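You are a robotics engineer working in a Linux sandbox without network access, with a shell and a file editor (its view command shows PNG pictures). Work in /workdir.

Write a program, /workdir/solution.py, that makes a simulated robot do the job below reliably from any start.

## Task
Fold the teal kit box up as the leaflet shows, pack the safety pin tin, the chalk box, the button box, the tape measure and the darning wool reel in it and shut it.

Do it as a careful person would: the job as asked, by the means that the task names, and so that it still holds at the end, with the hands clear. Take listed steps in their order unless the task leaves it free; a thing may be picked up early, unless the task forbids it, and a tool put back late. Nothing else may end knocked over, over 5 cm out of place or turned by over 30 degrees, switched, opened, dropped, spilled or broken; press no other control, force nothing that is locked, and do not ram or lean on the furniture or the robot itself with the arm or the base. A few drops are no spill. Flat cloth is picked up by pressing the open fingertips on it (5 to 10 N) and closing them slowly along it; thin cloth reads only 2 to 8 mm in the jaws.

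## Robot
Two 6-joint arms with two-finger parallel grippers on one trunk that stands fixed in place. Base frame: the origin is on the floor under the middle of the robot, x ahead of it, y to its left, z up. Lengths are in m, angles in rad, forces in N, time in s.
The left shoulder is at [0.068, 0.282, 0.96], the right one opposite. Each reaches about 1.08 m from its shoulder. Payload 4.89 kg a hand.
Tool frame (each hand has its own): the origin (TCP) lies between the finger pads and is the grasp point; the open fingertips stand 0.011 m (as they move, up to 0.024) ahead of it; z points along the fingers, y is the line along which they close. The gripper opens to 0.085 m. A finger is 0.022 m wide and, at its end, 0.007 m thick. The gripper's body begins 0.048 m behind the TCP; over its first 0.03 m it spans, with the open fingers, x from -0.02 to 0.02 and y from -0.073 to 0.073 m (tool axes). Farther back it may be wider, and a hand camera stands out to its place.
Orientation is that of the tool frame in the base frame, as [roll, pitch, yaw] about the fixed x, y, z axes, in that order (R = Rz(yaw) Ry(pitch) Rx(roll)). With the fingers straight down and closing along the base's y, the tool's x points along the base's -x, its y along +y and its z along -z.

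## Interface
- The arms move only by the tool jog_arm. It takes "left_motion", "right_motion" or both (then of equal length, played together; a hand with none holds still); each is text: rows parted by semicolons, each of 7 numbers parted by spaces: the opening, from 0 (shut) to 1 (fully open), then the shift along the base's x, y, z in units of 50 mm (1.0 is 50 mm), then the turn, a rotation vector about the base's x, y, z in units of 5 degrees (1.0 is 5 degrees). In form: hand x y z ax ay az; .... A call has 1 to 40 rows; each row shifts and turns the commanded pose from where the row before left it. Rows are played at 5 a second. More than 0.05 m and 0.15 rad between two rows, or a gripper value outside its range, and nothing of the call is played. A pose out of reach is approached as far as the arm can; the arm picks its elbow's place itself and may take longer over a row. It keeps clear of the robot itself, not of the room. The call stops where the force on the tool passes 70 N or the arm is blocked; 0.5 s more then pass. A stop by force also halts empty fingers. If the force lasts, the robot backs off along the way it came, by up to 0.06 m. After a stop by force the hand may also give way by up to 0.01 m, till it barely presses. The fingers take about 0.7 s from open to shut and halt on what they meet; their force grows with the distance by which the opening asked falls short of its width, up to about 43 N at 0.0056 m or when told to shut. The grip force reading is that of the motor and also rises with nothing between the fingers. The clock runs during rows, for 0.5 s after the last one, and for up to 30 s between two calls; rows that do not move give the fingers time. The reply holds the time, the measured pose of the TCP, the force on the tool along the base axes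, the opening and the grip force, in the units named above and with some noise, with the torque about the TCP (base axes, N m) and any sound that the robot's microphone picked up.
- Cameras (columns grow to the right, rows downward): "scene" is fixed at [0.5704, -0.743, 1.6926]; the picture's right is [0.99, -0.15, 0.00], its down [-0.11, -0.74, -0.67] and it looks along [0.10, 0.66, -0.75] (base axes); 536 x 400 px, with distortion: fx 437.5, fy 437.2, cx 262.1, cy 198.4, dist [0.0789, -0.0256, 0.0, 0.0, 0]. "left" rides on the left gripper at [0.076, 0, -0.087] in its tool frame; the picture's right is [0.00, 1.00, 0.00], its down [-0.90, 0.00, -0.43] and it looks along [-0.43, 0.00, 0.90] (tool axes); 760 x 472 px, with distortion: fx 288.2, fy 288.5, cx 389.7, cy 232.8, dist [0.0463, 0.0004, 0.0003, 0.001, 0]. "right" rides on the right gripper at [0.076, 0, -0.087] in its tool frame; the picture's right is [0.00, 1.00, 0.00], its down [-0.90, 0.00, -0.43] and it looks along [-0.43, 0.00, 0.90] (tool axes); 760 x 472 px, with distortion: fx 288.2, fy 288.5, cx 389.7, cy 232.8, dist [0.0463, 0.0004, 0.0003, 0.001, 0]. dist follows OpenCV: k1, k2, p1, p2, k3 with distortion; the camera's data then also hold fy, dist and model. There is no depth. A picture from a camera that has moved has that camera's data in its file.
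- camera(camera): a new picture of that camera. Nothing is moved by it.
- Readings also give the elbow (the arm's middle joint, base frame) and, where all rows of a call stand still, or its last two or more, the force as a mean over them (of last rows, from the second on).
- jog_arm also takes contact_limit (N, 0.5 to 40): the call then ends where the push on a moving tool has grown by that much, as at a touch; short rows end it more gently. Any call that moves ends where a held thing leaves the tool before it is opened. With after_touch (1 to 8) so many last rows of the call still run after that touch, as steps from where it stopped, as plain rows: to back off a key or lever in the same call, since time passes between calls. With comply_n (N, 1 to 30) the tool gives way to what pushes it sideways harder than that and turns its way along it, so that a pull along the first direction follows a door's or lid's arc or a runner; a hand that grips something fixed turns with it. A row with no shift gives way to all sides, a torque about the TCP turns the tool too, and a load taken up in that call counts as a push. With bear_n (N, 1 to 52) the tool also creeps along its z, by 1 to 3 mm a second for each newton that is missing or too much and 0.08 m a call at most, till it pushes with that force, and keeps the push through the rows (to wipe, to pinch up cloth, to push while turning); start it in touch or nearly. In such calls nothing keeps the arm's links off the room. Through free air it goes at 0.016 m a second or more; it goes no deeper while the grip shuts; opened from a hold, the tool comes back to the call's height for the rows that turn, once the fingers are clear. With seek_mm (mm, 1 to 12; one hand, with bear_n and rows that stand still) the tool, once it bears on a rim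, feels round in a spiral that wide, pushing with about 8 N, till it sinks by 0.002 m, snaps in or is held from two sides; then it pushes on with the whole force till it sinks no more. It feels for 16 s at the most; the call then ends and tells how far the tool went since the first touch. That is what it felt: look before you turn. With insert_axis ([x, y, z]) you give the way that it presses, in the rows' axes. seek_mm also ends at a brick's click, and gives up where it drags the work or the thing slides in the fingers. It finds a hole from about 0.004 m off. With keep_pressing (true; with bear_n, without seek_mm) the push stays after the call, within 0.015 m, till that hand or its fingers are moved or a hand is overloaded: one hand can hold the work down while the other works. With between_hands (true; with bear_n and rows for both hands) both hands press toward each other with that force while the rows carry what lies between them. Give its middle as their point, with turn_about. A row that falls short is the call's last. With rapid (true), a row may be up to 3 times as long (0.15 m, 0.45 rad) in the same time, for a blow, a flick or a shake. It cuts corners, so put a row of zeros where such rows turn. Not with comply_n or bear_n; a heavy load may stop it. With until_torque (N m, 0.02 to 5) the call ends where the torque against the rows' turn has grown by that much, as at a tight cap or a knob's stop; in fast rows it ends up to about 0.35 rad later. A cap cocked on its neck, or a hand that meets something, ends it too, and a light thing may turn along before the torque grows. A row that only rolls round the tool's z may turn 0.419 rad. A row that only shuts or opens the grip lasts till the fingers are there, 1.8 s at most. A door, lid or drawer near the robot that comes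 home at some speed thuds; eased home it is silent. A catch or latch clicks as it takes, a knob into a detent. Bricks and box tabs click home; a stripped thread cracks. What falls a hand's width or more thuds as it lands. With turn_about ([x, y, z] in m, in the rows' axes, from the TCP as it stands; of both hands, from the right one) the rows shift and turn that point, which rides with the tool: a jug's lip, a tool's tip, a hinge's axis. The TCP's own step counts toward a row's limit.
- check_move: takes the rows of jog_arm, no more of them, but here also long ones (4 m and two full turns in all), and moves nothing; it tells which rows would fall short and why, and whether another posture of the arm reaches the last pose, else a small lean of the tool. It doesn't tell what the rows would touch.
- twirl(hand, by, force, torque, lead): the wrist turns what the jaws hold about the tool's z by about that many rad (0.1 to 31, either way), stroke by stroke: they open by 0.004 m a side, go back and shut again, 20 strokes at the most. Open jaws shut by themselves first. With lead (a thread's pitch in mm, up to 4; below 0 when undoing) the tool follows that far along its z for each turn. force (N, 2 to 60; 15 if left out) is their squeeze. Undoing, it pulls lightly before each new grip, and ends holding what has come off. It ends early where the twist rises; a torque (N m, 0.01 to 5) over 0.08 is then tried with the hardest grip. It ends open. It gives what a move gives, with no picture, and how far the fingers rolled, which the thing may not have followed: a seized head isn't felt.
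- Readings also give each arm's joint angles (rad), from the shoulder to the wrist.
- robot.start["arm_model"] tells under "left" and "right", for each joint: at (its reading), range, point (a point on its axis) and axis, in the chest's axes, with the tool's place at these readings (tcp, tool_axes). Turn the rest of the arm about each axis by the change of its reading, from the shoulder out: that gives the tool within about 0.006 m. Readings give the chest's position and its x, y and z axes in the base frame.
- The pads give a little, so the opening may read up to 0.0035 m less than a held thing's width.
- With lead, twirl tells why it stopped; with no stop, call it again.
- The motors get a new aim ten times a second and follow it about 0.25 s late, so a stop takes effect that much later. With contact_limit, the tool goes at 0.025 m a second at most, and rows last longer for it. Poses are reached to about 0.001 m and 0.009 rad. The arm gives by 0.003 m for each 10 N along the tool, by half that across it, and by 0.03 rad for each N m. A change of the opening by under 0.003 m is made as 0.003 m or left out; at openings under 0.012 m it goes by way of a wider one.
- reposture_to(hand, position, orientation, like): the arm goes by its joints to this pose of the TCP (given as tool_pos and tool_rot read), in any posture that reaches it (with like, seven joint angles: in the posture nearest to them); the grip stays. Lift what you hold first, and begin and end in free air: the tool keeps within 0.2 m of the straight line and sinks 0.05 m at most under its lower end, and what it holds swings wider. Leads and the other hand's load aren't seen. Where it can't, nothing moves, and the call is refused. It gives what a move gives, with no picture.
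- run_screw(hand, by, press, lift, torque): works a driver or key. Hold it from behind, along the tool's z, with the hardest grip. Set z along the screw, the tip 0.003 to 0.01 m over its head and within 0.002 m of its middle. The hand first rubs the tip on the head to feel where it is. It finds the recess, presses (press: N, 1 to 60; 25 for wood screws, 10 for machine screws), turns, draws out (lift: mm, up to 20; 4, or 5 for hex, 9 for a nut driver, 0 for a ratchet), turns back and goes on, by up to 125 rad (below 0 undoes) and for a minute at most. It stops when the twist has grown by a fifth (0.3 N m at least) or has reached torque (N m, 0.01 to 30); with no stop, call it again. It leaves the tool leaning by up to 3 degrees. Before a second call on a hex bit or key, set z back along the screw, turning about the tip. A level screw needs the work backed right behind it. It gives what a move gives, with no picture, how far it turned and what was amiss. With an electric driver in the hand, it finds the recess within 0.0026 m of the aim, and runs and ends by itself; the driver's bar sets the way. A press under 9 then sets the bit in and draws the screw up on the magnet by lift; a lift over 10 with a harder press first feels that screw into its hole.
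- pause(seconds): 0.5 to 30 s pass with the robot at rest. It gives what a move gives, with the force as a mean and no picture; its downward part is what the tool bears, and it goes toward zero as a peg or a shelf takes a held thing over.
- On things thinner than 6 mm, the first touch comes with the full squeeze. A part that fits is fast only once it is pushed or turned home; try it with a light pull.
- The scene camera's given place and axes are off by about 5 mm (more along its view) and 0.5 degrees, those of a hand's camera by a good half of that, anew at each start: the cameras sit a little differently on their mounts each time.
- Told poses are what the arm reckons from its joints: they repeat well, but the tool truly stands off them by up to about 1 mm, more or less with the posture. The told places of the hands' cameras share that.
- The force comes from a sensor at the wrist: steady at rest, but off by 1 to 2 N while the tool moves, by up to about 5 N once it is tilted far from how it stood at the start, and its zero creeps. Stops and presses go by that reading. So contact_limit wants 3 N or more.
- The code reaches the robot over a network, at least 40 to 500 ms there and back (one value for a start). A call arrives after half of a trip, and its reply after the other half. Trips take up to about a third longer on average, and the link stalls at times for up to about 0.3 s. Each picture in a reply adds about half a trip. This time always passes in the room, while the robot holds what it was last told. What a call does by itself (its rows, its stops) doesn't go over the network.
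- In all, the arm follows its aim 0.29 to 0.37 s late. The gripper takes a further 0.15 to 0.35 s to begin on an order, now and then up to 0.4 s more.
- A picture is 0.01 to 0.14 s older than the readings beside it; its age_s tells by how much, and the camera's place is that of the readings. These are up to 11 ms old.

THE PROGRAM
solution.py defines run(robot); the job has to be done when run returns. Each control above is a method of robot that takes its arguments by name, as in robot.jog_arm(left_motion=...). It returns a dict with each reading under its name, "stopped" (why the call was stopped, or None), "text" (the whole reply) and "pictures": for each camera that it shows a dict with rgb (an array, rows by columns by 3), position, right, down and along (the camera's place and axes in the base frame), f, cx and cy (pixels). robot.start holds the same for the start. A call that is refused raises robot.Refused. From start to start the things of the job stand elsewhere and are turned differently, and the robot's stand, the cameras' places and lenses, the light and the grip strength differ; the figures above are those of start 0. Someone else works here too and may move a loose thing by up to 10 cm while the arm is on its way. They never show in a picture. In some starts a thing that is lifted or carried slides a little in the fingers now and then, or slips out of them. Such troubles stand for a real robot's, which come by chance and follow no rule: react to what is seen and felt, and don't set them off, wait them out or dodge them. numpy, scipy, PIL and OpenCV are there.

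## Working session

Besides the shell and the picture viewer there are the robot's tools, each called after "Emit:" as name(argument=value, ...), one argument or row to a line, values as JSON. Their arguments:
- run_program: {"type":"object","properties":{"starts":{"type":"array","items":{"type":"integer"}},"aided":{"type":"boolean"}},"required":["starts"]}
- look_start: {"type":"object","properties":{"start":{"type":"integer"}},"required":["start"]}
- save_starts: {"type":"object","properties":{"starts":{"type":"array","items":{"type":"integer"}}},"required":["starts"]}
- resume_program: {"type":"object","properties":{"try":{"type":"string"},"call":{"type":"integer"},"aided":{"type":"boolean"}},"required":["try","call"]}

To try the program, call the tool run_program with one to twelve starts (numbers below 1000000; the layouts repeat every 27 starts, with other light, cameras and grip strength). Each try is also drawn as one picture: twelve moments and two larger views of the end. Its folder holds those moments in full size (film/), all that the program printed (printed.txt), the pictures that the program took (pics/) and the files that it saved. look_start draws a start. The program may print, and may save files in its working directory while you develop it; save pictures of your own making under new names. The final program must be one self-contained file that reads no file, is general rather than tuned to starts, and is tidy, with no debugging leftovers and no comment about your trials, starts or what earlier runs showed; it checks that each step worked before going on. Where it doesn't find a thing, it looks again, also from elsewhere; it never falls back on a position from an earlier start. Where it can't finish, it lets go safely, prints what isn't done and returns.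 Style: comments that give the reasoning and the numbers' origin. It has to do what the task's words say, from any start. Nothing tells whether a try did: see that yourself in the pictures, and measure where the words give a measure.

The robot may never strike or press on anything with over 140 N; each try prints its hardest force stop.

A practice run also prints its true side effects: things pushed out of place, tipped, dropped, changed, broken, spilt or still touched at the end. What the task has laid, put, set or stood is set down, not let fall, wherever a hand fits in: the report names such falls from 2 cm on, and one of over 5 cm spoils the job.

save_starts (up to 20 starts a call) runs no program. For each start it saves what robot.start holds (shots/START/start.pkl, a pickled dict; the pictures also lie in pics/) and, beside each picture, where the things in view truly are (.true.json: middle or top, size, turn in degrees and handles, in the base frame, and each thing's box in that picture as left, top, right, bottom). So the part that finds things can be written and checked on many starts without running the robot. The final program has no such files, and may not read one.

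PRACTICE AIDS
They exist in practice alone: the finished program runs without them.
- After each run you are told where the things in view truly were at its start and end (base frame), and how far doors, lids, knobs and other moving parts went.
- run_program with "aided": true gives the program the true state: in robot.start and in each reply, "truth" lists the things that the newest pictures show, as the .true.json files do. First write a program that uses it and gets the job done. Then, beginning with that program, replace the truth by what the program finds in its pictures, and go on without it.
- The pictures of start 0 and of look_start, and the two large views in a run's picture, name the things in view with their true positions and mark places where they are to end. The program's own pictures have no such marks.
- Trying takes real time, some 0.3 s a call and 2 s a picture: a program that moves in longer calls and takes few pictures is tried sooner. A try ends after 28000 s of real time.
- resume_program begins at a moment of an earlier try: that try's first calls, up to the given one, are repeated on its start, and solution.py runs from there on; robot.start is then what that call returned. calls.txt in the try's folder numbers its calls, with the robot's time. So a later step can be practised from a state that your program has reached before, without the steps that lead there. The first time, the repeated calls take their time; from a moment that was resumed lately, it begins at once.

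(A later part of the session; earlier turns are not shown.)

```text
truly, at the end (base frame, m): teal kit box middle [0.679, 0.033, 0.91], turned -179.0 degrees; teal kit box wall top middle [0.678, 0.117, 0.963], turned to 92.3 degrees (shut 90.0, open 0.0); teal kit box front wall middle [0.678, 0.12, 0.937], turned to 89.5 degrees (shut 90.0, open 0.0); teal kit box right front ear middle [0.621, 0.116, 0.937], turned to 89.6 degrees (shut 90.0, open 0.0); teal kit box lid flap middle [0.678, 0.108, 0.941], turned to 86.9 degrees (shut 90.0, open 0.0); teal kit box inner wall middle [0.678, 0.113, 0.937], turned to 87.3 degrees (shut 90.0, open 0.0); teal kit box back wall middle [0.68, -0.055, 0.937], turned to 87.6 degrees (shut 90.0, open 0.0); teal kit box right back ear middle [0.623, -0.051, 0.937], turned to 89.5 degrees (shut 90.0, open 0.0); teal kit box lid middle [0.679, 0.026, 0.963], turned to 92.5 degrees (shut 90.0, open 0.0); teal kit box right lid wing middle [0.597, 0.028, 0.943], turned to 89.3 degrees (shut 90.0, open 0.0); teal kit box right side middle [0.593, 0.032, 0.937], turned to 89.5 degrees (shut 90.0, open 0.0); teal kit box left lid wing middle [0.762, 0.03, 0.943], turned to 89.1 degrees (shut 90.0, open 0.0); black project board middle [0.716, -0.04, 0.904], turned -90.0 degrees; teal kit box left side middle [0.766, 0.034, 0.937], turned to 89.5 degrees (shut 90.0, open 0.0); leaflet middle [0.969, -0.026, 1.037], turned -89.0 degrees; clothes brush middle [0.91, 0.46, 0.918], turned -176.0 degrees
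truly, parts that move: teal kit box right front ear turns from 90 (shut) to 0 (open) degrees: -0 at the start, -58.2 to 145.9 on the way, 89.6 at the end; teal kit box inner wall turns from 90 (shut) to 0 (open) degrees: -0 at the start, -0 to 110 on the way, 87.3 at the end; teal kit box right lid wing turns from 90 (shut) to 0 (open) degrees: 0 at the start, 0 to 154.9 on the way, 89.3 at the end; teal kit box wall top turns from 90 (shut) to 0 (open) degrees: -0 at the start, -0 to 92.3 on the way, 92.3 at the end; teal kit box front wall turns from 90 (shut) to 0 (open) degrees: -0 at the start, -0 to 90.6 on the way, 89.5 at the end; teal kit box right back ear turns from 90 (shut) to 0 (open) degrees: 0 at the start, -58.1 to 145.8 on the way, 89.5 at the end; teal kit box right side turns from 90 (shut) to 0 (open) degrees: -0 at the start, -0 to 154.8 on the way, 89.5 at the end; teal kit box lid turns from 90 (shut) to 0 (open) degrees: 0 at the start, -0.1 to 92.5 on the way, 92.5 at the end
The box is folded, packed and shut.

start 554: the program ran to its end; ended at 748 s after 359 calls; force stops 0; side effects: none; picture: runs/065_start554/film.png
truly, at the start (base frame, m): teal kit box middle [0.765, -0.019, 0.91], turned 180.0 degrees; safety pin tin middle [0.765, 0.275, 0.918], turned -86.0 degrees; teal kit box inside top [0.765, -0.02, 0.912], turned 180.0 degrees; chalk box middle [0.68, 0.275, 0.917], turned -93.0 degrees; button box middle [0.72, -0.455, 0.918], turned -85.0 degrees; tape measure middle [0.85, 0.275, 0.918], turned -90.0 degrees; darning wool reel middle [0.82, -0.455, 0.919], turned -90.0 degrees; teal kit box right front ear middle [0.652, 0.094, 0.91], turned to -0.0 degrees (shut 90.0, open 0.0); teal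 kit box inner wall middle [0.765, 0.154, 0.91], turned to -0.0 degrees (shut 90.0, open 0.0); teal kit box wall top middle [0.765, 0.125, 0.91], turned to -0.0 degrees (shut 90.0, open 0.0); teal kit box right side middle [0.652, -0.019, 0.91], turned to -0.0 degrees (shut 90.0, open 0.0); teal kit box front wall middle [0.765, 0.095, 0.91], turned to -0.0 degrees (shut 90.0, open 0.0); teal kit box right back ear middle [0.652, -0.131, 0.91], turned to 0.0 degrees (shut 90.0, open 0.0); teal kit box right lid wing middle [0.662, -0.243, 0.91], turned to 0.0 degrees (shut 90.0, open 0.0); teal kit box left front ear middle [0.878, 0.094, 0.91], turned to -0.0 degrees (shut 90.0, open 0.0)
truly, at the end (base frame, m): teal kit box middle [0.729, -0.022, 0.91], turned -179.0 degrees; teal kit box wall top middle [0.729, 0.062, 0.963], turned to 94.8 degrees (shut 90.0, open 0.0); teal kit box front wall middle [0.729, 0.065, 0.937], turned to 89.5 degrees (shut 90.0, open 0.0); teal kit box right front ear middle [0.671, 0.061, 0.937], turned to 89.6 degrees (shut 90.0, open 0.0); teal kit box lid flap middle [0.729, 0.054, 0.941], turned to 87.1 degrees (shut 90.0, open 0.0); teal kit box inner wall middle [0.729, 0.058, 0.937], turned to 84.5 degrees (shut 90.0, open 0.0); teal kit box back wall middle [0.73, -0.109, 0.937], turned to 87.6 degrees (shut 90.0, open 0.0); teal kit box lid middle [0.729, -0.029, 0.963], turned to 92.6 degrees (shut 90.0, open 0.0); teal kit box right back ear middle [0.673, -0.106, 0.937], turned to 89.5 degrees (shut 90.0, open 0.0); teal kit box right lid wing middle [0.647, -0.026, 0.943], turned to 89.9 degrees (shut 90.0, open 0.0); teal kit box right side middle [0.643, -0.022, 0.937], turned to 89.8 degrees (shut 90.0, open 0.0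); teal kit box left lid wing middle [0.811, -0.025, 0.943], turned to 90.7 degrees (shut 90.0, open 0.0); teal kit box left side middle [0.816, -0.021, 0.937], turned to 89.8 degrees (shut 90.0, open 0.0); black project board middle [0.767, -0.09, 0.904], turned -90.0 degrees; leaflet middle [1.068, -0.059, 1.037], turned -94.0 degrees; clothes brush middle [0.96, 0.41, 0.918], turned -176.0 degrees
truly, parts that move: teal kit box right front ear turns from 90 (shut) to 0 (open) degrees: -0 at the start, -52 to 147.1 on the way, 89.6 at the end; teal kit box inner wall turns from 90 (shut) to 0 (open) degrees: -0 at the start, -0 to 109.4 on the way, 84.5 at the end; teal kit box wall top turns from 90 (shut) to 0 (open) degrees: -0 at the start, -0 to 97.9 on the way, 94.8 at the end; teal kit box right side turns from 90 (shut) to 0 (open) degrees: -0 at the start, -0 to 153 on the way, 89.8 at the end; teal kit box front wall turns from 90 (shut) to 0 (open) degrees: -0 at the start, -0 to 90.7 on the way, 89.5 at the end; teal kit box right back ear turns from 90 (shut) to 0 (open) degrees: 0 at the start, -52 to 146.9 on the way, 89.5 at the end; teal kit box right lid wing turns from 90 (shut) to 0 (open) degrees: 0 at the start, 0 to 154.5 on the way, 89.9 at the end; teal kit box left front ear turns from 90 (shut) to 0 (open) degrees: -0 at the start, -51.1 to 146.4 on the way, 89.6 at the end
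The box is folded, packed and shut.

start 555: the program ran to its end; ended at 700 s after 380 calls; force stops 0; side effects: none; picture: runs/065_start555/film.png
truly, at the start (base frame, m): teal kit box middle [0.71, 0.046, 0.91], turned -180.0 degrees; safety pin tin middle [0.71, 0.339, 0.918], turned -86.0 degrees; teal kit box inside top [0.71, 0.044, 0.912], turned -180.0 degrees; chalk box middle [0.625, 0.339, 0.917], turned -93.0 degrees; button box middle [0.666, -0.391, 0.918], turned -85.0 degrees; tape measure middle [0.795, 0.339, 0.918], turned -90.0 degrees; darning wool reel middle [0.766, -0.391, 0.919], turned -90.0 degrees; teal kit box right lid wing middle [0.608, -0.179, 0.91], turned to 0.0 degrees (shut 90.0, open 0.0); teal kit box lid flap middle [0.711, -0.279, 0.91], turned to 0.0 degrees (shut 90.0, open 0.0); teal kit box lid middle [0.711, -0.176, 0.91], turned to 0.0 degrees (shut 90.0, open 0.0); teal kit box right back ear middle [0.598, -0.067, 0.91], turned to 0.0 degrees (shut 90.0, open 0.0); teal kit box back wall middle [0.711, -0.068, 0.91], turned to -0.0 degrees (shut 90.0, open 0.0); teal kit box left lid wing middle [0.813, -0.179, 0.91], turned to 0.0 degrees (shut 90.0, open 0.0); black project board middle [0.711, -0.026, 0.904], turned -90.0 degrees; teal kit box right front ear middle [0.597, 0.158, 0.91], turned to -0.0 degrees (shut 90.0, open 0.0); teal kit box right side middle [0.597, 0.046, 0.91], turned to -0.0 degrees (shut 90.0, open 0.0)
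truly, at the end (base frame, m): teal kit box middle [0.678, 0.043, 0.91], turned -179.0 degrees; teal kit box wall top middle [0.677, 0.127, 0.963], turned to 94.2 degrees (shut 90.0, open 0.0); teal kit box front wall middle [0.677, 0.13, 0.937], turned to 89.5 degrees (shut 90.0, open 0.0); teal kit box lid flap middle [0.677, 0.118, 0.941], turned to 87.1 degrees (shut 90.0, open 0.0); teal kit box right front ear middle [0.62, 0.126, 0.937], turned to 89.6 degrees (shut 90.0, open 0.0); teal kit box inner wall middle [0.677, 0.123, 0.937], turned to 85.0 degrees (shut 90.0, open 0.0); teal kit box back wall middle [0.679, -0.044, 0.937], turned to 87.6 degrees (shut 90.0, open 0.0); teal kit box right back ear middle [0.622, -0.041, 0.937], turned to 89.5 degrees (shut 90.0, open 0.0); teal kit box lid middle [0.678, 0.036, 0.963], turned to 92.6 degrees (shut 90.0, open 0.0); teal kit box right lid wing middle [0.596, 0.038, 0.943], turned to 89.7 degrees (shut 90.0, open 0.0); teal kit box right side middle [0.591, 0.042, 0.937], turned to 89.7 degrees (shut 90.0, open 0.0); teal kit box left lid wing middle [0.76, 0.041, 0.943], turned to 89.1 degrees (shut 90.0, open 0.0); teal kit box left side middle [0.765, 0.044, 0.937], turned to 89.7 degrees (shut 90.0, open 0.0); black project board middle [0.712, -0.026, 0.904], turned -90.0 degrees; leaflet middle [0.983, 0.005, 1.037], turned -89.0 degrees; clothes brush middle [0.91, 0.46, 0.918], turned -176.0 degrees
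truly, parts that move: teal kit box right lid wing turns from 90 (shut) to 0 (open) degrees: 0 at the start, 0 to 155.2 on the way, 89.7 at the end; teal kit box lid flap turns from 90 (shut) to 0 (open) degrees: 0 at the start, 0 to 105 on the way, 87.1 at the end; teal kit box lid turns from 90 (shut) to 0 (open) degrees: 0 at the start, 0 to 92.6 on the way, 92.6 at the end; teal kit box right back ear turns from 90 (shut) to 0 (open) degrees: 0 at the start, -54.3 to 144.8 on the way, 89.5 at the end; teal kit box back wall turns from 90 (shut) to 0 (open) degrees: -0 at the start, -0.1 to 90.5 on the way, 87.6 at the end; teal kit box left lid wing turns from 90 (shut) to 0 (open) degrees: 0 at the start, 0 to 154.2 on the way, 89.1 at the end; teal kit box right front ear turns from 90 (shut) to 0 (open) degrees: -0 at the start, -54.3 to 146.4 on the way, 89.6 at the end; teal kit box right side turns from 90 (shut) to 0 (open) degrees: -0 at the start, -0 to 153.7 on the way, 89.7 at the end
The box is folded, packed and shut.

start 558: the program ran to its end; ended at 651 s after 338 calls; force stops 0; side effects: none; picture: runs/065_start558/film.png
truly, at the start (base frame, m): teal kit box middle [0.715, 0.031, 0.91], turned 180.0 degrees; safety pin tin middle [0.715, 0.325, 0.918], turned -86.0 degrees; teal kit box inside top [0.715, 0.03, 0.912], turned 180.0 degrees; chalk box middle [0.63, 0.325, 0.917], turned -93.0 degrees; button box middle [0.67, -0.405, 0.918], turned -85.0 degrees; tape measure middle [0.8, 0.325, 0.918], turned -90.0 degrees; darning wool reel middle [0.77, -0.405, 0.919], turned -90.0 degrees; teal kit box right back ear middle [0.602, -0.081, 0.91], turned to 0.0 degrees (shut 90.0, open 0.0); teal kit box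 right lid wing middle [0.612, -0.193, 0.91], turned to 0.0 degrees (shut 90.0, open 0.0); teal kit box lid middle [0.715, -0.19, 0.91], turned to 0.0 degrees (shut 90.0, open 0.0); teal kit box back wall middle [0.715, -0.082, 0.91], turned to -0.0 degrees (shut 90.0, open 0.0); teal kit box right side middle [0.602, 0.031, 0.91], turned to -0.0 degrees (shut 90.0, open 0.0); black project board middle [0.715, -0.04, 0.904], turned -90.0 degrees; teal kit box lid flap middle [0.715, -0.293, 0.91], turned to 0.0 degrees (shut 90.0, open 0.0); teal kit box left lid wing middle [0.818, -0.193, 0.91], turned to 0.0 degrees (shut 90.0, open 0.0); teal kit box right front ear middle [0.602, 0.144, 0.91], turned to -0.0 degrees (shut 90.0, open 0.0)
truly, at the end (base frame, m): teal kit box middle [0.681, 0.029, 0.91], turned -179.0 degrees; teal kit box wall top middle [0.68, 0.113, 0.963], turned to 93.1 degrees (shut 90.0, open 0.0); teal kit box front wall middle [0.68, 0.116, 0.937], turned to 89.5 degrees (shut 90.0, open 0.0); teal kit box lid flap middle [0.68, 0.105, 0.941], turned to 86.3 degrees (shut 90.0, open 0.0); teal kit box right front ear middle [0.622, 0.112, 0.937], turned to 89.6 degrees (shut 90.0, open 0.0); teal kit box inner wall middle [0.68, 0.109, 0.937], turned to 87.0 degrees (shut 90.0, open 0.0); teal kit box back wall middle [0.682, -0.058, 0.937], turned to 87.6 degrees (shut 90.0, open 0.0); teal kit box lid middle [0.681, 0.022, 0.963], turned to 92.5 degrees (shut 90.0, open 0.0); teal kit box right back ear middle [0.625, -0.055, 0.937], turned to 89.5 degrees (shut 90.0, open 0.0); teal kit box right lid wing middle [0.599, 0.024, 0.943], turned to 88.9 degrees (shut 90.0, open 0.0); teal kit box right side middle [0.594, 0.028, 0.937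], turned to 89.6 degrees (shut 90.0, open 0.0); teal kit box left lid wing middle [0.763, 0.027, 0.943], turned to 89.6 degrees (shut 90.0, open 0.0); teal kit box left side middle [0.768, 0.031, 0.937], turned to 89.6 degrees (shut 90.0, open 0.0); black project board middle [0.717, -0.04, 0.904], turned -90.0 degrees; leaflet middle [1.004, 0.05, 1.037], turned -89.0 degrees; clothes brush middle [0.91, 0.46, 0.918], turned -176.0 degrees
truly, parts that move: teal kit box right back ear turns from 90 (shut) to 0 (open) degrees: 0 at the start, -54.2 to 144.7 on the way, 89.5 at the end; teal kit box right lid wing turns from 90 (shut) to 0 (open) degrees: 0 at the start, 0 to 153.4 on the way, 88.9 at the end; teal kit box lid turns from 90 (shut) to 0 (open) degrees: 0 at the start, -0.1 to 92.5 on the way, 92.5 at the end; teal kit box back wall turns from 90 (shut) to 0 (open) degrees: -0 at the start, -0 to 90.5 on the way, 87.6 at the end; teal kit box right side turns from 90 (shut) to 0 (open) degrees: -0 at the start, -0 to 153.7 on the way, 89.6 at the end; teal kit box lid flap turns from 90 (shut) to 0 (open) degrees: 0 at the start, 0 to 105.7 on the way, 86.3 at the end; teal kit box left lid wing turns from 90 (shut) to 0 (open) degrees: 0 at the start, 0 to 155.8 on the way, 89.6 at the end; teal kit box right front ear turns from 90 (shut) to 0 (open) degrees: -0 at the start, -54.3 to 146.6 on the way, 89.6 at the end
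The box is folded, packed and shut.

start 560: the program ran to its end; ended at 631 s after 338 calls; force stops 0; side effects: none; picture: runs/065_start560/film.png
truly, at the start (base frame, m): teal kit box middle [0.765, 0.132, 0.91], turned 180.0 degrees; safety pin tin middle [0.765, 0.425, 0.918], turned -86.0 degrees; teal kit box inside top [0.765, 0.13, 0.912], turned 180.0 degrees; chalk box middle [0.68, 0.425, 0.917], turned -93.0 degrees; button box middle [0.72, -0.305, 0.918], turned -85.0 degrees; tape measure middle [0.85, 0.425, 0.918], turned -90.0 degrees; darning wool reel middle [0.82, -0.305, 0.919], turned -90.0 degrees; teal kit box right front ear middle [0.652, 0.244, 0.91], turned to -0.0 degrees (shut 90.0, open 0.0); teal kit box right side middle [0.652, 0.132, 0.91], turned to -0.0 degrees (shut 90.0, open 0.0); teal kit box inner wall middle [0.765, 0.304, 0.91], turned to -0.0 degrees (shut 90.0, open 0.0); teal kit box wall top middle [0.765, 0.275, 0.91], turned to -0.0 degrees (shut 90.0, open 0.0); teal kit box front wall middle [0.765, 0.245, 0.91], turned to -0.0 degrees (shut 90.0, open 0.0); teal kit box right back ear middle [0.652, 0.019, 0.91], turned to 0.0 degrees (shut 90.0, open 0.0); teal kit box right lid wing middle [0.662, -0.093, 0.91], turned to 0.0 degrees (shut 90.0, open 0.0); black project board middle [0.765, 0.06, 0.904], turned -90.0 degrees; teal kit box left front ear middle [0.878, 0.244, 0.91], turned to -0.0 degrees (shut 90.0, open 0.0)
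truly, at the end (base frame, m): teal kit box middle [0.731, 0.132, 0.91], turned -180.0 degrees; teal kit box wall top middle [0.73, 0.215, 0.963], turned to 94.7 degrees (shut 90.0, open 0.0); teal kit box front wall middle [0.73, 0.219, 0.937], turned to 89.5 degrees (shut 90.0, open 0.0); teal kit box right front ear middle [0.673, 0.215, 0.937], turned to 89.6 degrees (shut 90.0, open 0.0); teal kit box lid flap middle [0.73, 0.207, 0.941], turned to 87.1 degrees (shut 90.0, open 0.0); teal kit box inner wall middle [0.73, 0.212, 0.937], turned to 84.6 degrees (shut 90.0, open 0.0); teal kit box back wall middle [0.731, 0.044, 0.937], turned to 87.6 degrees (shut 90.0, open 0.0); teal kit box right back ear middle [0.674, 0.048, 0.937], turned to 89.5 degrees (shut 90.0, open 0.0); teal kit box lid middle [0.731, 0.125, 0.963], turned to 92.6 degrees (shut 90.0, open 0.0); teal kit box right lid wing middle [0.648, 0.128, 0.943], turned to 89.5 degrees (shut 90.0, open 0.0); teal kit box right side middle [0.644, 0.132, 0.937], turned to 89.8 degrees (shut 90.0, open 0.0); teal kit box left lid wing middle [0.813, 0.129, 0.943], turned to 89.8 degrees (shut 90.0, open 0.0); teal kit box left side middle [0.817, 0.132, 0.937], turned to 89.8 degrees (shut 90.0, open 0.0); black project board middle [0.767, 0.06, 0.904], turned -90.0 degrees; leaflet middle [1.047, 0.105, 1.037], turned -84.0 degrees; clothes brush middle [0.96, 0.56, 0.918], turned -176.0 degrees
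truly, parts that move: teal kit box right front ear turns from 90 (shut) to 0 (open) degrees: -0 at the start, -54.2 to 146.4 on the way, 89.6 at the end; teal kit box right side turns from 90 (shut) to 0 (open) degrees: -0 at the start, -0 to 153.7 on the way, 89.8 at the end; teal kit box inner wall turns from 90 (shut) to 0 (open) degrees: -0 at the start, -0 to 109.2 on the way, 84.6 at the end; teal kit box wall top turns from 90 (shut) to 0 (open) degrees: -0 at the start, -0 to 97.2 on the way, 94.7 at the end; teal kit box front wall turns from 90 (shut) to 0 (open) degrees: -0 at the start, -0 to 90.8 on the way, 89.5 at the end; teal kit box right back ear turns from 90 (shut) to 0 (open) degrees: 0 at the start, -54.2 to 146.8 on the way, 89.5 at the end; teal kit box right lid wing turns from 90 (shut) to 0 (open) degrees: 0 at the start, 0 to 154.4 on the way, 89.5 at the end; teal kit box left front ear turns from 90 (shut) to 0 (open) degrees: -0 at the start, -51.1 to 145.5 on the way, 89.6 at the end
The box is folded, packed and shut.

start 562: the program ran to its end; ended at 787 s after 382 calls; force stops 0; side effects: none; picture: runs/065_start562/film.png
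truly, at the start (base frame, m): teal kit box middle [0.815, 0.082, 0.91], turned 180.0 degrees; safety pin tin middle [0.815, 0.375, 0.918], turned -86.0 degrees; teal kit box inside top [0.815, 0.08, 0.912], turned 180.0 degrees; chalk box middle [0.73, 0.375, 0.917], turned -93.0 degrees; button box middle [0.77, -0.355, 0.918], turned -85.0 degrees; tape measure middle [0.9, 0.375, 0.918], turned -90.0 degrees; darning wool reel middle [0.87, -0.355, 0.919], turned -90.0 degrees; teal kit box right front ear middle [0.702, 0.194, 0.91], turned to -0.0 degrees (shut 90.0, open 0.0); teal kit box right side middle [0.702, 0.082, 0.91], turned to -0.0 degrees (shut 90.0, open 0.0); teal kit box inner wall middle [0.815, 0.254, 0.91], turned to -0.0 degrees (shut 90.0, open 0.0); teal kit box wall top middle [0.815, 0.225, 0.91], turned to -0.0 degrees (shut 90.0, open 0.0); teal kit box front wall middle [0.815, 0.195, 0.91], turned to -0.0 degrees (shut 90.0, open 0.0); teal kit box right back ear middle [0.702, -0.031, 0.91], turned to 0.0 degrees (shut 90.0, open 0.0)
truly, at the end (base frame, m): teal kit box middle [0.782, 0.084, 0.91], turned -178.0 degrees; teal kit box wall top middle [0.779, 0.167, 0.963], turned to 94.2 degrees (shut 90.0, open 0.0); teal kit box front wall middle [0.779, 0.171, 0.937], turned to 89.5 degrees (shut 90.0, open 0.0); teal kit box lid flap middle [0.78, 0.159, 0.941], turned to 87.1 degrees (shut 90.0, open 0.0); teal kit box right front ear middle [0.722, 0.165, 0.937], turned to 89.6 degrees (shut 90.0, open 0.0); teal kit box inner wall middle [0.779, 0.164, 0.937], turned to 85.0 degrees (shut 90.0, open 0.0); teal kit box back wall middle [0.785, -0.004, 0.937], turned to 87.6 degrees (shut 90.0, open 0.0); teal kit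 box lid middle [0.783, 0.077, 0.963], turned to 92.6 degrees (shut 90.0, open 0.0); teal kit box right back ear middle [0.728, -0.001, 0.937], turned to 89.5 degrees (shut 90.0, open 0.0); teal kit box right lid wing middle [0.7, 0.077, 0.943], turned to 89.3 degrees (shut 90.0, open 0.0); teal kit box right side middle [0.696, 0.081, 0.937], turned to 89.7 degrees (shut 90.0, open 0.0); teal kit box left lid wing middle [0.864, 0.083, 0.943], turned to 89.8 degrees (shut 90.0, open 0.0); black project board middle [0.816, 0.01, 0.904], turned -90.0 degrees; teal kit box left side middle [0.869, 0.087, 0.937], turned to 89.7 degrees (shut 90.0, open 0.0); leaflet middle [1.113, 0.031, 1.037], turned -82.0 degrees; clothes brush middle [1.01, 0.51, 0.918], turned -176.0 degrees
truly, parts that move: teal kit box right front ear turns from 90 (shut) to 0 (open) degrees: -0 at the start, -52.8 to 144.6 on the way, 89.6 at the end; teal kit box right side turns from 90 (shut) to 0 (open) degrees: -0 at the start, -0 to 153.2 on the way, 89.7 at the end; teal kit box inner wall turns from 90 (shut) to 0 (open) degrees: -0 at the start, -0 to 108.8 on the way, 85 at the end; teal kit box wall top turns from 90 (shut) to 0 (open) degrees: -0 at the start, -0 to 97 on the way, 94.2 at the end; teal kit box front wall turns from 90 (shut) to 0 (open) degrees: -0 at the start, -0 to 89.9 on the way, 89.5 at the end; teal kit box right back ear turns from 90 (shut) to 0 (open) degrees: 0 at the start, -52.7 to 145.7 on the way, 89.5 at the end; teal kit box lid turns from 90 (shut) to 0 (open) degrees: 0 at the start, -0.7 to 92.6 on the way, 92.6 at the end; teal kit box right lid wing turns from 90 (shut) to 0 (open) degrees: 0 at the start, 0 to 154 on the way, 89.3 at the end
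The box is folded, packed and shut.

start 565: the program ran to its end; ended at 718 s after 384 calls; force stops 0; side effects: none; picture: runs/065_start565/film.png
truly, at the start (base frame, m): teal kit box middle [0.714, 0.045, 0.91], turned 180.0 degrees; safety pin tin middle [0.715, 0.338, 0.918], turned -86.0 degrees; teal kit box inside top [0.714, 0.043, 0.912], turned 180.0 degrees; chalk box middle [0.63, 0.339, 0.917], turned -93.0 degrees; button box middle [0.667, -0.391, 0.918], turned -85.0 degrees; tape measure middle [0.8, 0.338, 0.918], turned -90.0 degrees; darning wool reel middle [0.767, -0.392, 0.919], turned -90.0 degrees; teal kit box right lid wing middle [0.61, -0.179, 0.91], turned to 0.0 degrees (shut 90.0, open 0.0); teal kit box right back ear middle [0.6, -0.067, 0.91], turned to 0.0 degrees (shut 90.0, open 0.0); teal kit box lid middle [0.713, -0.176, 0.91], turned to 0.0 degrees (shut 90.0, open 0.0); teal kit box lid flap middle [0.712, -0.279, 0.91], turned to 0.0 degrees (shut 90.0, open 0.0); teal kit box back wall middle [0.713, -0.068, 0.91], turned to -0.0 degrees (shut 90.0, open 0.0); teal kit box right side middle [0.601, 0.046, 0.91], turned to -0.0 degrees (shut 90.0, open 0.0); black project board middle [0.713, -0.027, 0.904], turned -90.0 degrees; teal kit box right front ear middle [0.601, 0.158, 0.91], turned to -0.0 degrees (shut 90.0, open 0.0); teal kit box left lid wing middle [0.815, -0.18, 0.91], turned to 0.0 degrees (shut 90.0, open 0.0)
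truly, at the end (base frame, m): teal kit box middle [0.677, 0.044, 0.91], turned -180.0 degrees; teal kit box wall top middle [0.677, 0.128, 0.963], turned to 94.8 degrees (shut 90.0, open 0.0); teal kit box front wall middle [0.677, 0.131, 0.937], turned to 89.5 degrees (shut 90.0, open 0.0); teal kit box right front ear middle [0.62, 0.127, 0.937], turned to 89.6 degrees (shut 90.0, open 0.0); teal kit box lid flap middle [0.677, 0.119, 0.941], turned to 86.9 degrees (shut 90.0, open 0.0); teal kit box inner wall middle [0.677, 0.124, 0.937], turned to 84.6 degrees (shut 90.0, open 0.0); teal kit box back wall middle [0.678, -0.044, 0.937], turned to 87.6 degrees (shut 90.0, open 0.0); teal kit box lid middle [0.677, 0.037, 0.963], turned to 92.6 degrees (shut 90.0, open 0.0); teal kit box right back ear middle [0.621, -0.04, 0.937], turned to 89.5 degrees (shut 90.0, open 0.0); teal kit box right lid wing middle [0.595, 0.04, 0.942], turned to 89.7 degrees (shut 90.0, open 0.0); teal kit box right side middle [0.591, 0.044, 0.937], turned to 89.8 degrees (shut 90.0, open 0.0); teal kit box left lid wing middle [0.759, 0.041, 0.942], turned to 89.9 degrees (shut 90.0, open 0.0); teal kit box left side middle [0.764, 0.045, 0.937], turned to 89.8 degrees (shut 90.0, open 0.0); black project board middle [0.715, -0.027, 0.904], turned -90.0 degrees; leaflet middle [1.018, -0.015, 1.037], turned -90.0 degrees; clothes brush middle [0.91, 0.46, 0.918], turned -176.0 degrees
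truly, parts that move: teal kit box right lid wing turns from 90 (shut) to 0 (open) degrees: 0 at the start, 0 to 154.9 on the way, 89.7 at the end; teal kit box right back ear turns from 90 (shut) to 0 (open) degrees: 0 at the start, -45.2 to 146.4 on the way, 89.5 at the end; teal kit box lid turns from 90 (shut) to 0 (open) degrees: 0 at the start, -0.1 to 92.6 on the way, 92.6 at the end; teal kit box lid flap turns from 90 (shut) to 0 (open) degrees: 0 at the start, -0.3 to 106.6 on the way, 86.9 at the end; teal kit box back wall turns from 90 (shut) to 0 (open) degrees: -0 at the start, -0.1 to 90.5 on the way, 87.6 at the end; teal kit box right side turns from 90 (shut) to 0 (open) degrees: -0 at the start, -0 to 151.2 on the way, 89.8 at the end; teal kit box right front ear turns from 90 (shut) to 0 (open) degrees: -0 at the start, -45.3 to 146.1 on the way, 89.6 at the end; teal kit box left lid wing turns from 90 (shut) to 0 (open) degrees: 0 at the start, 0 to 155.6 on the way, 89.9 at the end
The box is folded, packed and shut.
```

```bash
cd /workdir && md5sum solution.py v/solution_final_e.py && wc solution.py && ls runs | tail -20
```

```text
7e0ec3c8af5f49aeb92c9bc731b5c6dc  solution.py
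7e0ec3c8af5f49aeb92c9bc731b5c6dc  v/solution_final_e.py
 1677 11272 88389 solution.py
062_start423
062_start426
062_start429
062_start431
063_start423
064_start19
064_start423
064_start8
065_start541
065_start544
065_start546
065_start547
065_start549
065_start552
065_start554
065_start555
065_start558
065_start560
065_start562
065_start565
```

```bash
cd /workdir && ls runs/065_start546 runs/065_start546/pics && head -5 runs/065_start546/calls.txt && cat runs/065_start546/printed.txt
```

```text
runs/065_start546:
calls.txt
film
film.png
pics
printed.txt
solution.py

runs/065_start546/pics:
000_left.json
000_left.png
000_right.json
000_right.png
000_scene.json
000_scene.png
001_scene.json
001_scene.png
002_left.json
002_left.png
003_right.json
003_right.png
010_left.json
010_left.png
011_right.json
011_right.png
014_left.json
014_left.png
015_right.json
015_right.png
017_left.json
017_left.png
018_right.json
018_right.png
024_left.json
024_left.png
025_right.json
025_right.png
041_left.json
041_left.png
042_right.json
042_right.png
062_left.json
062_left.png
063_right.json
063_right.png
079_left.json
079_left.png
080_right.json
080_right.png
095_left.json
095_left.png
096_right.json
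096_right.png
120_left.json
120_left.png
121_right.json
121_right.png
127_left.json
127_left.png
128_right.json
128_right.png
151_left.json
151_left.png
152_right.json
152_right.png
186_left.json
186_left.png
187_right.json
187_right.png
191_left.json
191_left.png
192_right.json
192_right.png
195_left.json
195_left.png
198_left.json
198_left.png
206_left.json
206_left.png
210_left.json
210_left.png
217_left.json
217_left.png
220_left.json
220_left.png
223_left.json
223_left.png
226_left.json
226_left.png
256_left.json
256_left.png
263_left.json
263_left.png
264_right.json
264_right.png
267_left.json
267_left.png
270_left.json
270_left.png
299_left.json
299_left.png
303_left.json
303_left.png
310_left.json
310_left.png
313_left.json
313_left.png
317_right.json
317_right.png
320_right.json
320_right.png
329_right.json
329_right.png
332_right.json
332_right.png
340_left.json
340_left.png
344_left.json
344_left.png
347_left.json
347_left.png
350_left.json
350_left.png
358_left.json
358_left.png
361_left.json
361_left.png
369_left.json
369_left.png
372_left.json
372_left.png
376_right.json
376_right.png
379_right.json
379_right.png
387_right.json
387_right.png
391_right.json
391_right.png
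399_left.json
399_left.png
402_left.json
402_left.png
404_left.json
404_left.png
406_left.json
406_left.png
407_right.json
407_right.png
422_left.json
422_left.png
423_right.json
423_right.png
1 0.1 s camera
2 0.4 s camera
3 0.7 s camera
4 6.7 s jog_arm
5 9.0 s jog_arm
The box is folded, packed and shut.
```

```bash
cd /workdir && for s in 541 544 546 547 549 552 554 555 558 560 562 565; do echo -n "$s: "; awk '{c=$4; if(c=="jog_arm")printf "j"; else if(c=="camera")printf "C"; else if(c=="pause")printf "p"; else if(c=="check_move")printf "."; else printf "R"}END{print ""}' runs/065_start$s/calls.txt; done
```

```text
541: CCCjjjjCCjCCjCCjjjCCjjjjjjjjjpjjCCjjjjjjjjjjjpjjCCjjjpjjjjpjjCCjjjjpjjjpjjCCjjjjjjjjjjjjjpjjjjCCjjjjCCjjjjjjjjjjjjjjjjpjjCCjjjjjjjjjjpjjjjjjjjjpjjjjpjjjjCCjjCC.jC.jC...jjjjCjjCjjjj.jC.jC.jC.jC........................jjjjCjjCjjjj.jC.jCj.jC.jC...jjjjCjjCjjjjj.jC..jC.jC.jC...jjjjCjjCjjjj.jC..jCj.jC.jC...jjjjCjjCjjjjj.jC.jCjCjCCjjjjjjjjjpjpjCC
544: CCCjjjjCCjCCjCCjjjCCjjjjjjjjpjjCCjjjjjjjjjjjpjjCCjjjpjjjpjjCCjjjpjjjpjjCCjjjjjjjjjjjjjpjjjjCCjjjjCCjjjjjjjjjjjjjjjjpjjCCjjjjjjjjjpjjjjjjjjpjjjjpjjjjCCjjCC.jC.jC...jjjjCjjCjjjj.jC.jC.jC.jC........................jjjjCjjCjjjj.jC.jCj.jC.jC...jjjjCjjCjjjjj.jC.jC.jC.jC...jjjjCjjCjjjj.jC.jCj.jC.jC...jjjjCjjCjjjjj.jC.jCjCjCCjjjjjjjjjpjpjCC
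546: CCCjjjjCCjCCjCCjjjCCjjjjjjjjpjjCCjjjjjjjjjjjpjjCCjjjpjjjjpjjCCjjjpjjjpjjCCjjjjjjjjjjjjjjpjjjjCCjjjjCCjjjjjjjjjjjjjjjjpjjCCjjjjjjjjjpjjjjjjjjjpjjjjpjjjjCCjjCC.jC.jC...jjjjCjjCjjjj.jC.jC.jC.jC........................jjjjCjjpjjCC.jC.jC........................jjjjCjjCjjjj.jC.jCj.jC.jC...jjjjCjjCjjjjj.jC.jC.jC.jC...jjjjCjjCjjjj.jC.jCj.jC.jC...jjjjCjjCjjjjj.jC.jCjCjCCjjjjjjjjjpjpjCC
547: CCCjjjjCCjCCjCCjjjCCjjjjjjjjpjjCCjjjjjjjjjjjpjjCCjjjpjjjpjjCCjjjpjjjpjjCCjjjjjjjjjjjjjjpjjjjCCjjjjCCjjjjjjjjjjjjjjjjpjjCCjjjjjjjjjjpjjjjjjjjjpjjjjpjjjjCCjjCC.jC.jC...jjjjCjjCjjjj.jC.jC.jC.jC........................jjjjCjjCjjjj.jC.jCj.jC.jC...jjjjCjjCjjjjj.jC.jC.jC.jC...jjjjCjjCjjjj.jC.jCj.jC.jC...jjjjCjjCjjjjj.jC.jCjCjCCjjjjjjjjjpjpjCC
549: CCCjjjjCCjCCjCCjjjCCjjjjjjjjpjjCCjjjjjjjjjjjpjjCCjjjpjjjjpjjCCjjjpjjjpjjCCjjjjjjjjjjjjjjpjjjjCCjjjjCCjjjjjjjjjjjjjjjjpjjCCjjjjjjjjjpjjjjjjjjjpjjjjpjjjjCCjjCC.jC.jC...jjjjCjjCjjjj.jC.jC.jC.jC........................jjjjCjjCjjjj.jC.jCj.jC.jC...jjjjCjjCjjjjj.jC.jC.jC.jC...jjjjCjjCjjjj.jC.jCj.jC.jC...jjjjCjjCjjjjj.jC.jCjCjCCjjjjjjjjjpjpjCC
552: CCCjjjjCCjCCjCCjjjCCjjjjjjjjpjjCCjjjjjjjjjjjpjjCCjjjpjjjpjjCCjjjpjjjpjjCCjjjjjjjjjjjjjjjpjjjjCCjjjjCCjjjjjjjjjjjjjjjjpjjCCjjjjjjjjjpjjjjjjjjjpjjjjpjjjjCCjjCC.jC.jC...jjjjCjjCjjjj.jC.jC.jC.jC........................jjjjCjjCjjjj.jC.jCj.jC.jC...jjjjCjjCjjjjj.jC.jC.jC.jC...jjjjCjjCjjjj.jC.jCj.jC.jC...jjjjCjjCjjjjj.jC.jCjCjCCjjjjjjjjjpjpjCC
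554: CCCjjjjCCjCCjCCjjjCCjjjjjjjjpjjCCjjjjjjjjjjjpjjCCjjjpjjjpjjCCjjjpjjjpjjCCjjjjjjjjjjjjjjjpjjjjCCjjjjCCjjjjjjjjjjjjjjjjpjjCCjjjjjjjjpjjjjjjjjjpjjjjpjjjjCCjjCC.jC.jC...jjjjCjjpjjCC.jC.jC...jjjjCjjCjjjj.jC.jC.jC.jC........................jjjjCjjCjjjj.jC.jCj.jC.jC...jjjjCjjCjjjjj.jC..jC.jC.jC...jjjjCjjCjjjj.jC..jCj.jC.jC...jjjjCjjCjjjjj.jC.jCjCjCCjjjjjjjjjpjpjCC
555: CCCjjjjCCjCCjCCjjjCCjjjjjjjjpjjCCjjjjjjjjjjpjjCCjjjjpjjjpjjCCjjjpjjjpjjCCjjjjjjjjjjjjjjjjpjjjjCCjjjjCCjjjjjjjjjjjjjjjpjjCCjjjjjjjjjjpjjjjjjjjjjpjjjjpjjjjCCjjCC.jC.jC...jjjjCjpjjCC.jC.jC...jjjjCjjCjjjj.jC.jC.jC.jC........................jjjjCjjCjjjj.jC.jCj.jC.jC...jjjjCjjCjjjjj.jC.jC.jC.jC...jjjjCjjCjjjj.jC.jCj.jC.jC...jjjjCjjpjjCC.jC.jC...jjjjCjjCjjjjj.jC.jCjCjCCjjjjjjjjjpjpjCC
558: CCCjjjjCCjCCjCCjjjCCjjjjjjjjpjjCCjjjjjjjjjjjpjjCCjjjpjjjpjjCCjjjpjjjpjjCCjjjjjjjjjjjjjjpjjjjCCjjjjCCjjjjjjjjjjjjjjjjpjjCCjjjjjjjjjjpjjjjjjjjjjpjjjjpjjjjCCjjCC.jC.jC...jjjjCjjCjjjj.jC.jC.jC.jC........................jjjjCjjCjjjj.jC.jCj.jC.jC...jjjjCjjCjjjjj.jC.jC.jC.jC...jjjjCjjCjjjj.jC.jCj.jC.jC...jjjjCjjCjjjjj.jC.jCjCjCCjjjjjjjjjpjpjCC
560: CCCjjjjCCjCCjCCjjjCCjjjjjjjjjpjjCCjjjjjjjjjjjpjjCCjjjpjjjjpjjCCjjjpjjjpjjCCjjjjjjjjjjjjjjpjjjjCCjjjjCCjjjjjjjjjjjjjjjpjjCCjjjjjjjjjpjjjjjjjjjjpjjjjpjjjjCCjjCC.jC.jC...jjjjCjjCjjjj.jC.jC.jC.jC........................jjjjCjjCjjjj.jC.jCj.jC.jC...jjjjCjjCjjjjj.jC.jC.jC.jC...jjjjCjjCjjjj.jC.jCj.jC.jC...jjjjCjjCjjjjj.jC.jCjCjCCjjjjjjjjjpjpjCC
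562: CCCjjjjCCjCCjCCjjjCCjjjjjjjjpjjCCjjjjjjjjjjjpjjCCjjjpjjjpjjCCjjjjpjjjpjjCCjjjjjjjjjjjjjjjpjjjjCCjjjjCCjjjjjjjjjjjjjjjjpjjCCjjjjjjjjjjpjjjjjjjjjpjjjjpjjjjCCjjCC.jC.jC...jjjjCjjCjjjj.jC.jC.jC.jC........................jjjjCjjCjjjj.jC.jCj.jC.jC...jjjjCjjpjjCC.jC.jC...jjjjCjjCjjjjj.jC.jC.jC.jC...jjjjCjjCjjjj.jC..jCj.jC.jC...jjjjCjjpjjCC.jC.jC...jjjjCjjCjjjjj.jC.jCjCjCCjjjjjjjjjpjpjCC
565: CCCjjjjCCjCCjCCjjjCCjjjjjjjjjpjjCCjjjjjjjjjjjpjjCCjjjpjjjpjjCCjjjpjjjpjjCCjjjjjjjjjjjjjjjjpjjjjCCjjjjCCjjjjjjjjjjjjjjjjpjjCCjjjjjjjjjjjpjjjjjjjjjjpjjjjpjjjjCCjjCC.jC.jC...jjjjCjjCjjjj.jC.jC.jC.jC........................jjjjCjjpjjCC.jC.jC........................jjjjCjjCjjjj.jC.jCj.jC.jC...jjjjCjjCjjjjj.jC.jC.jC.jC...jjjjCjjCjjjj.jC.jCj.jC.jC...jjjjCjjCjjjjj.jC.jCjCjCCjjjjjjjjjpjpjCC
```

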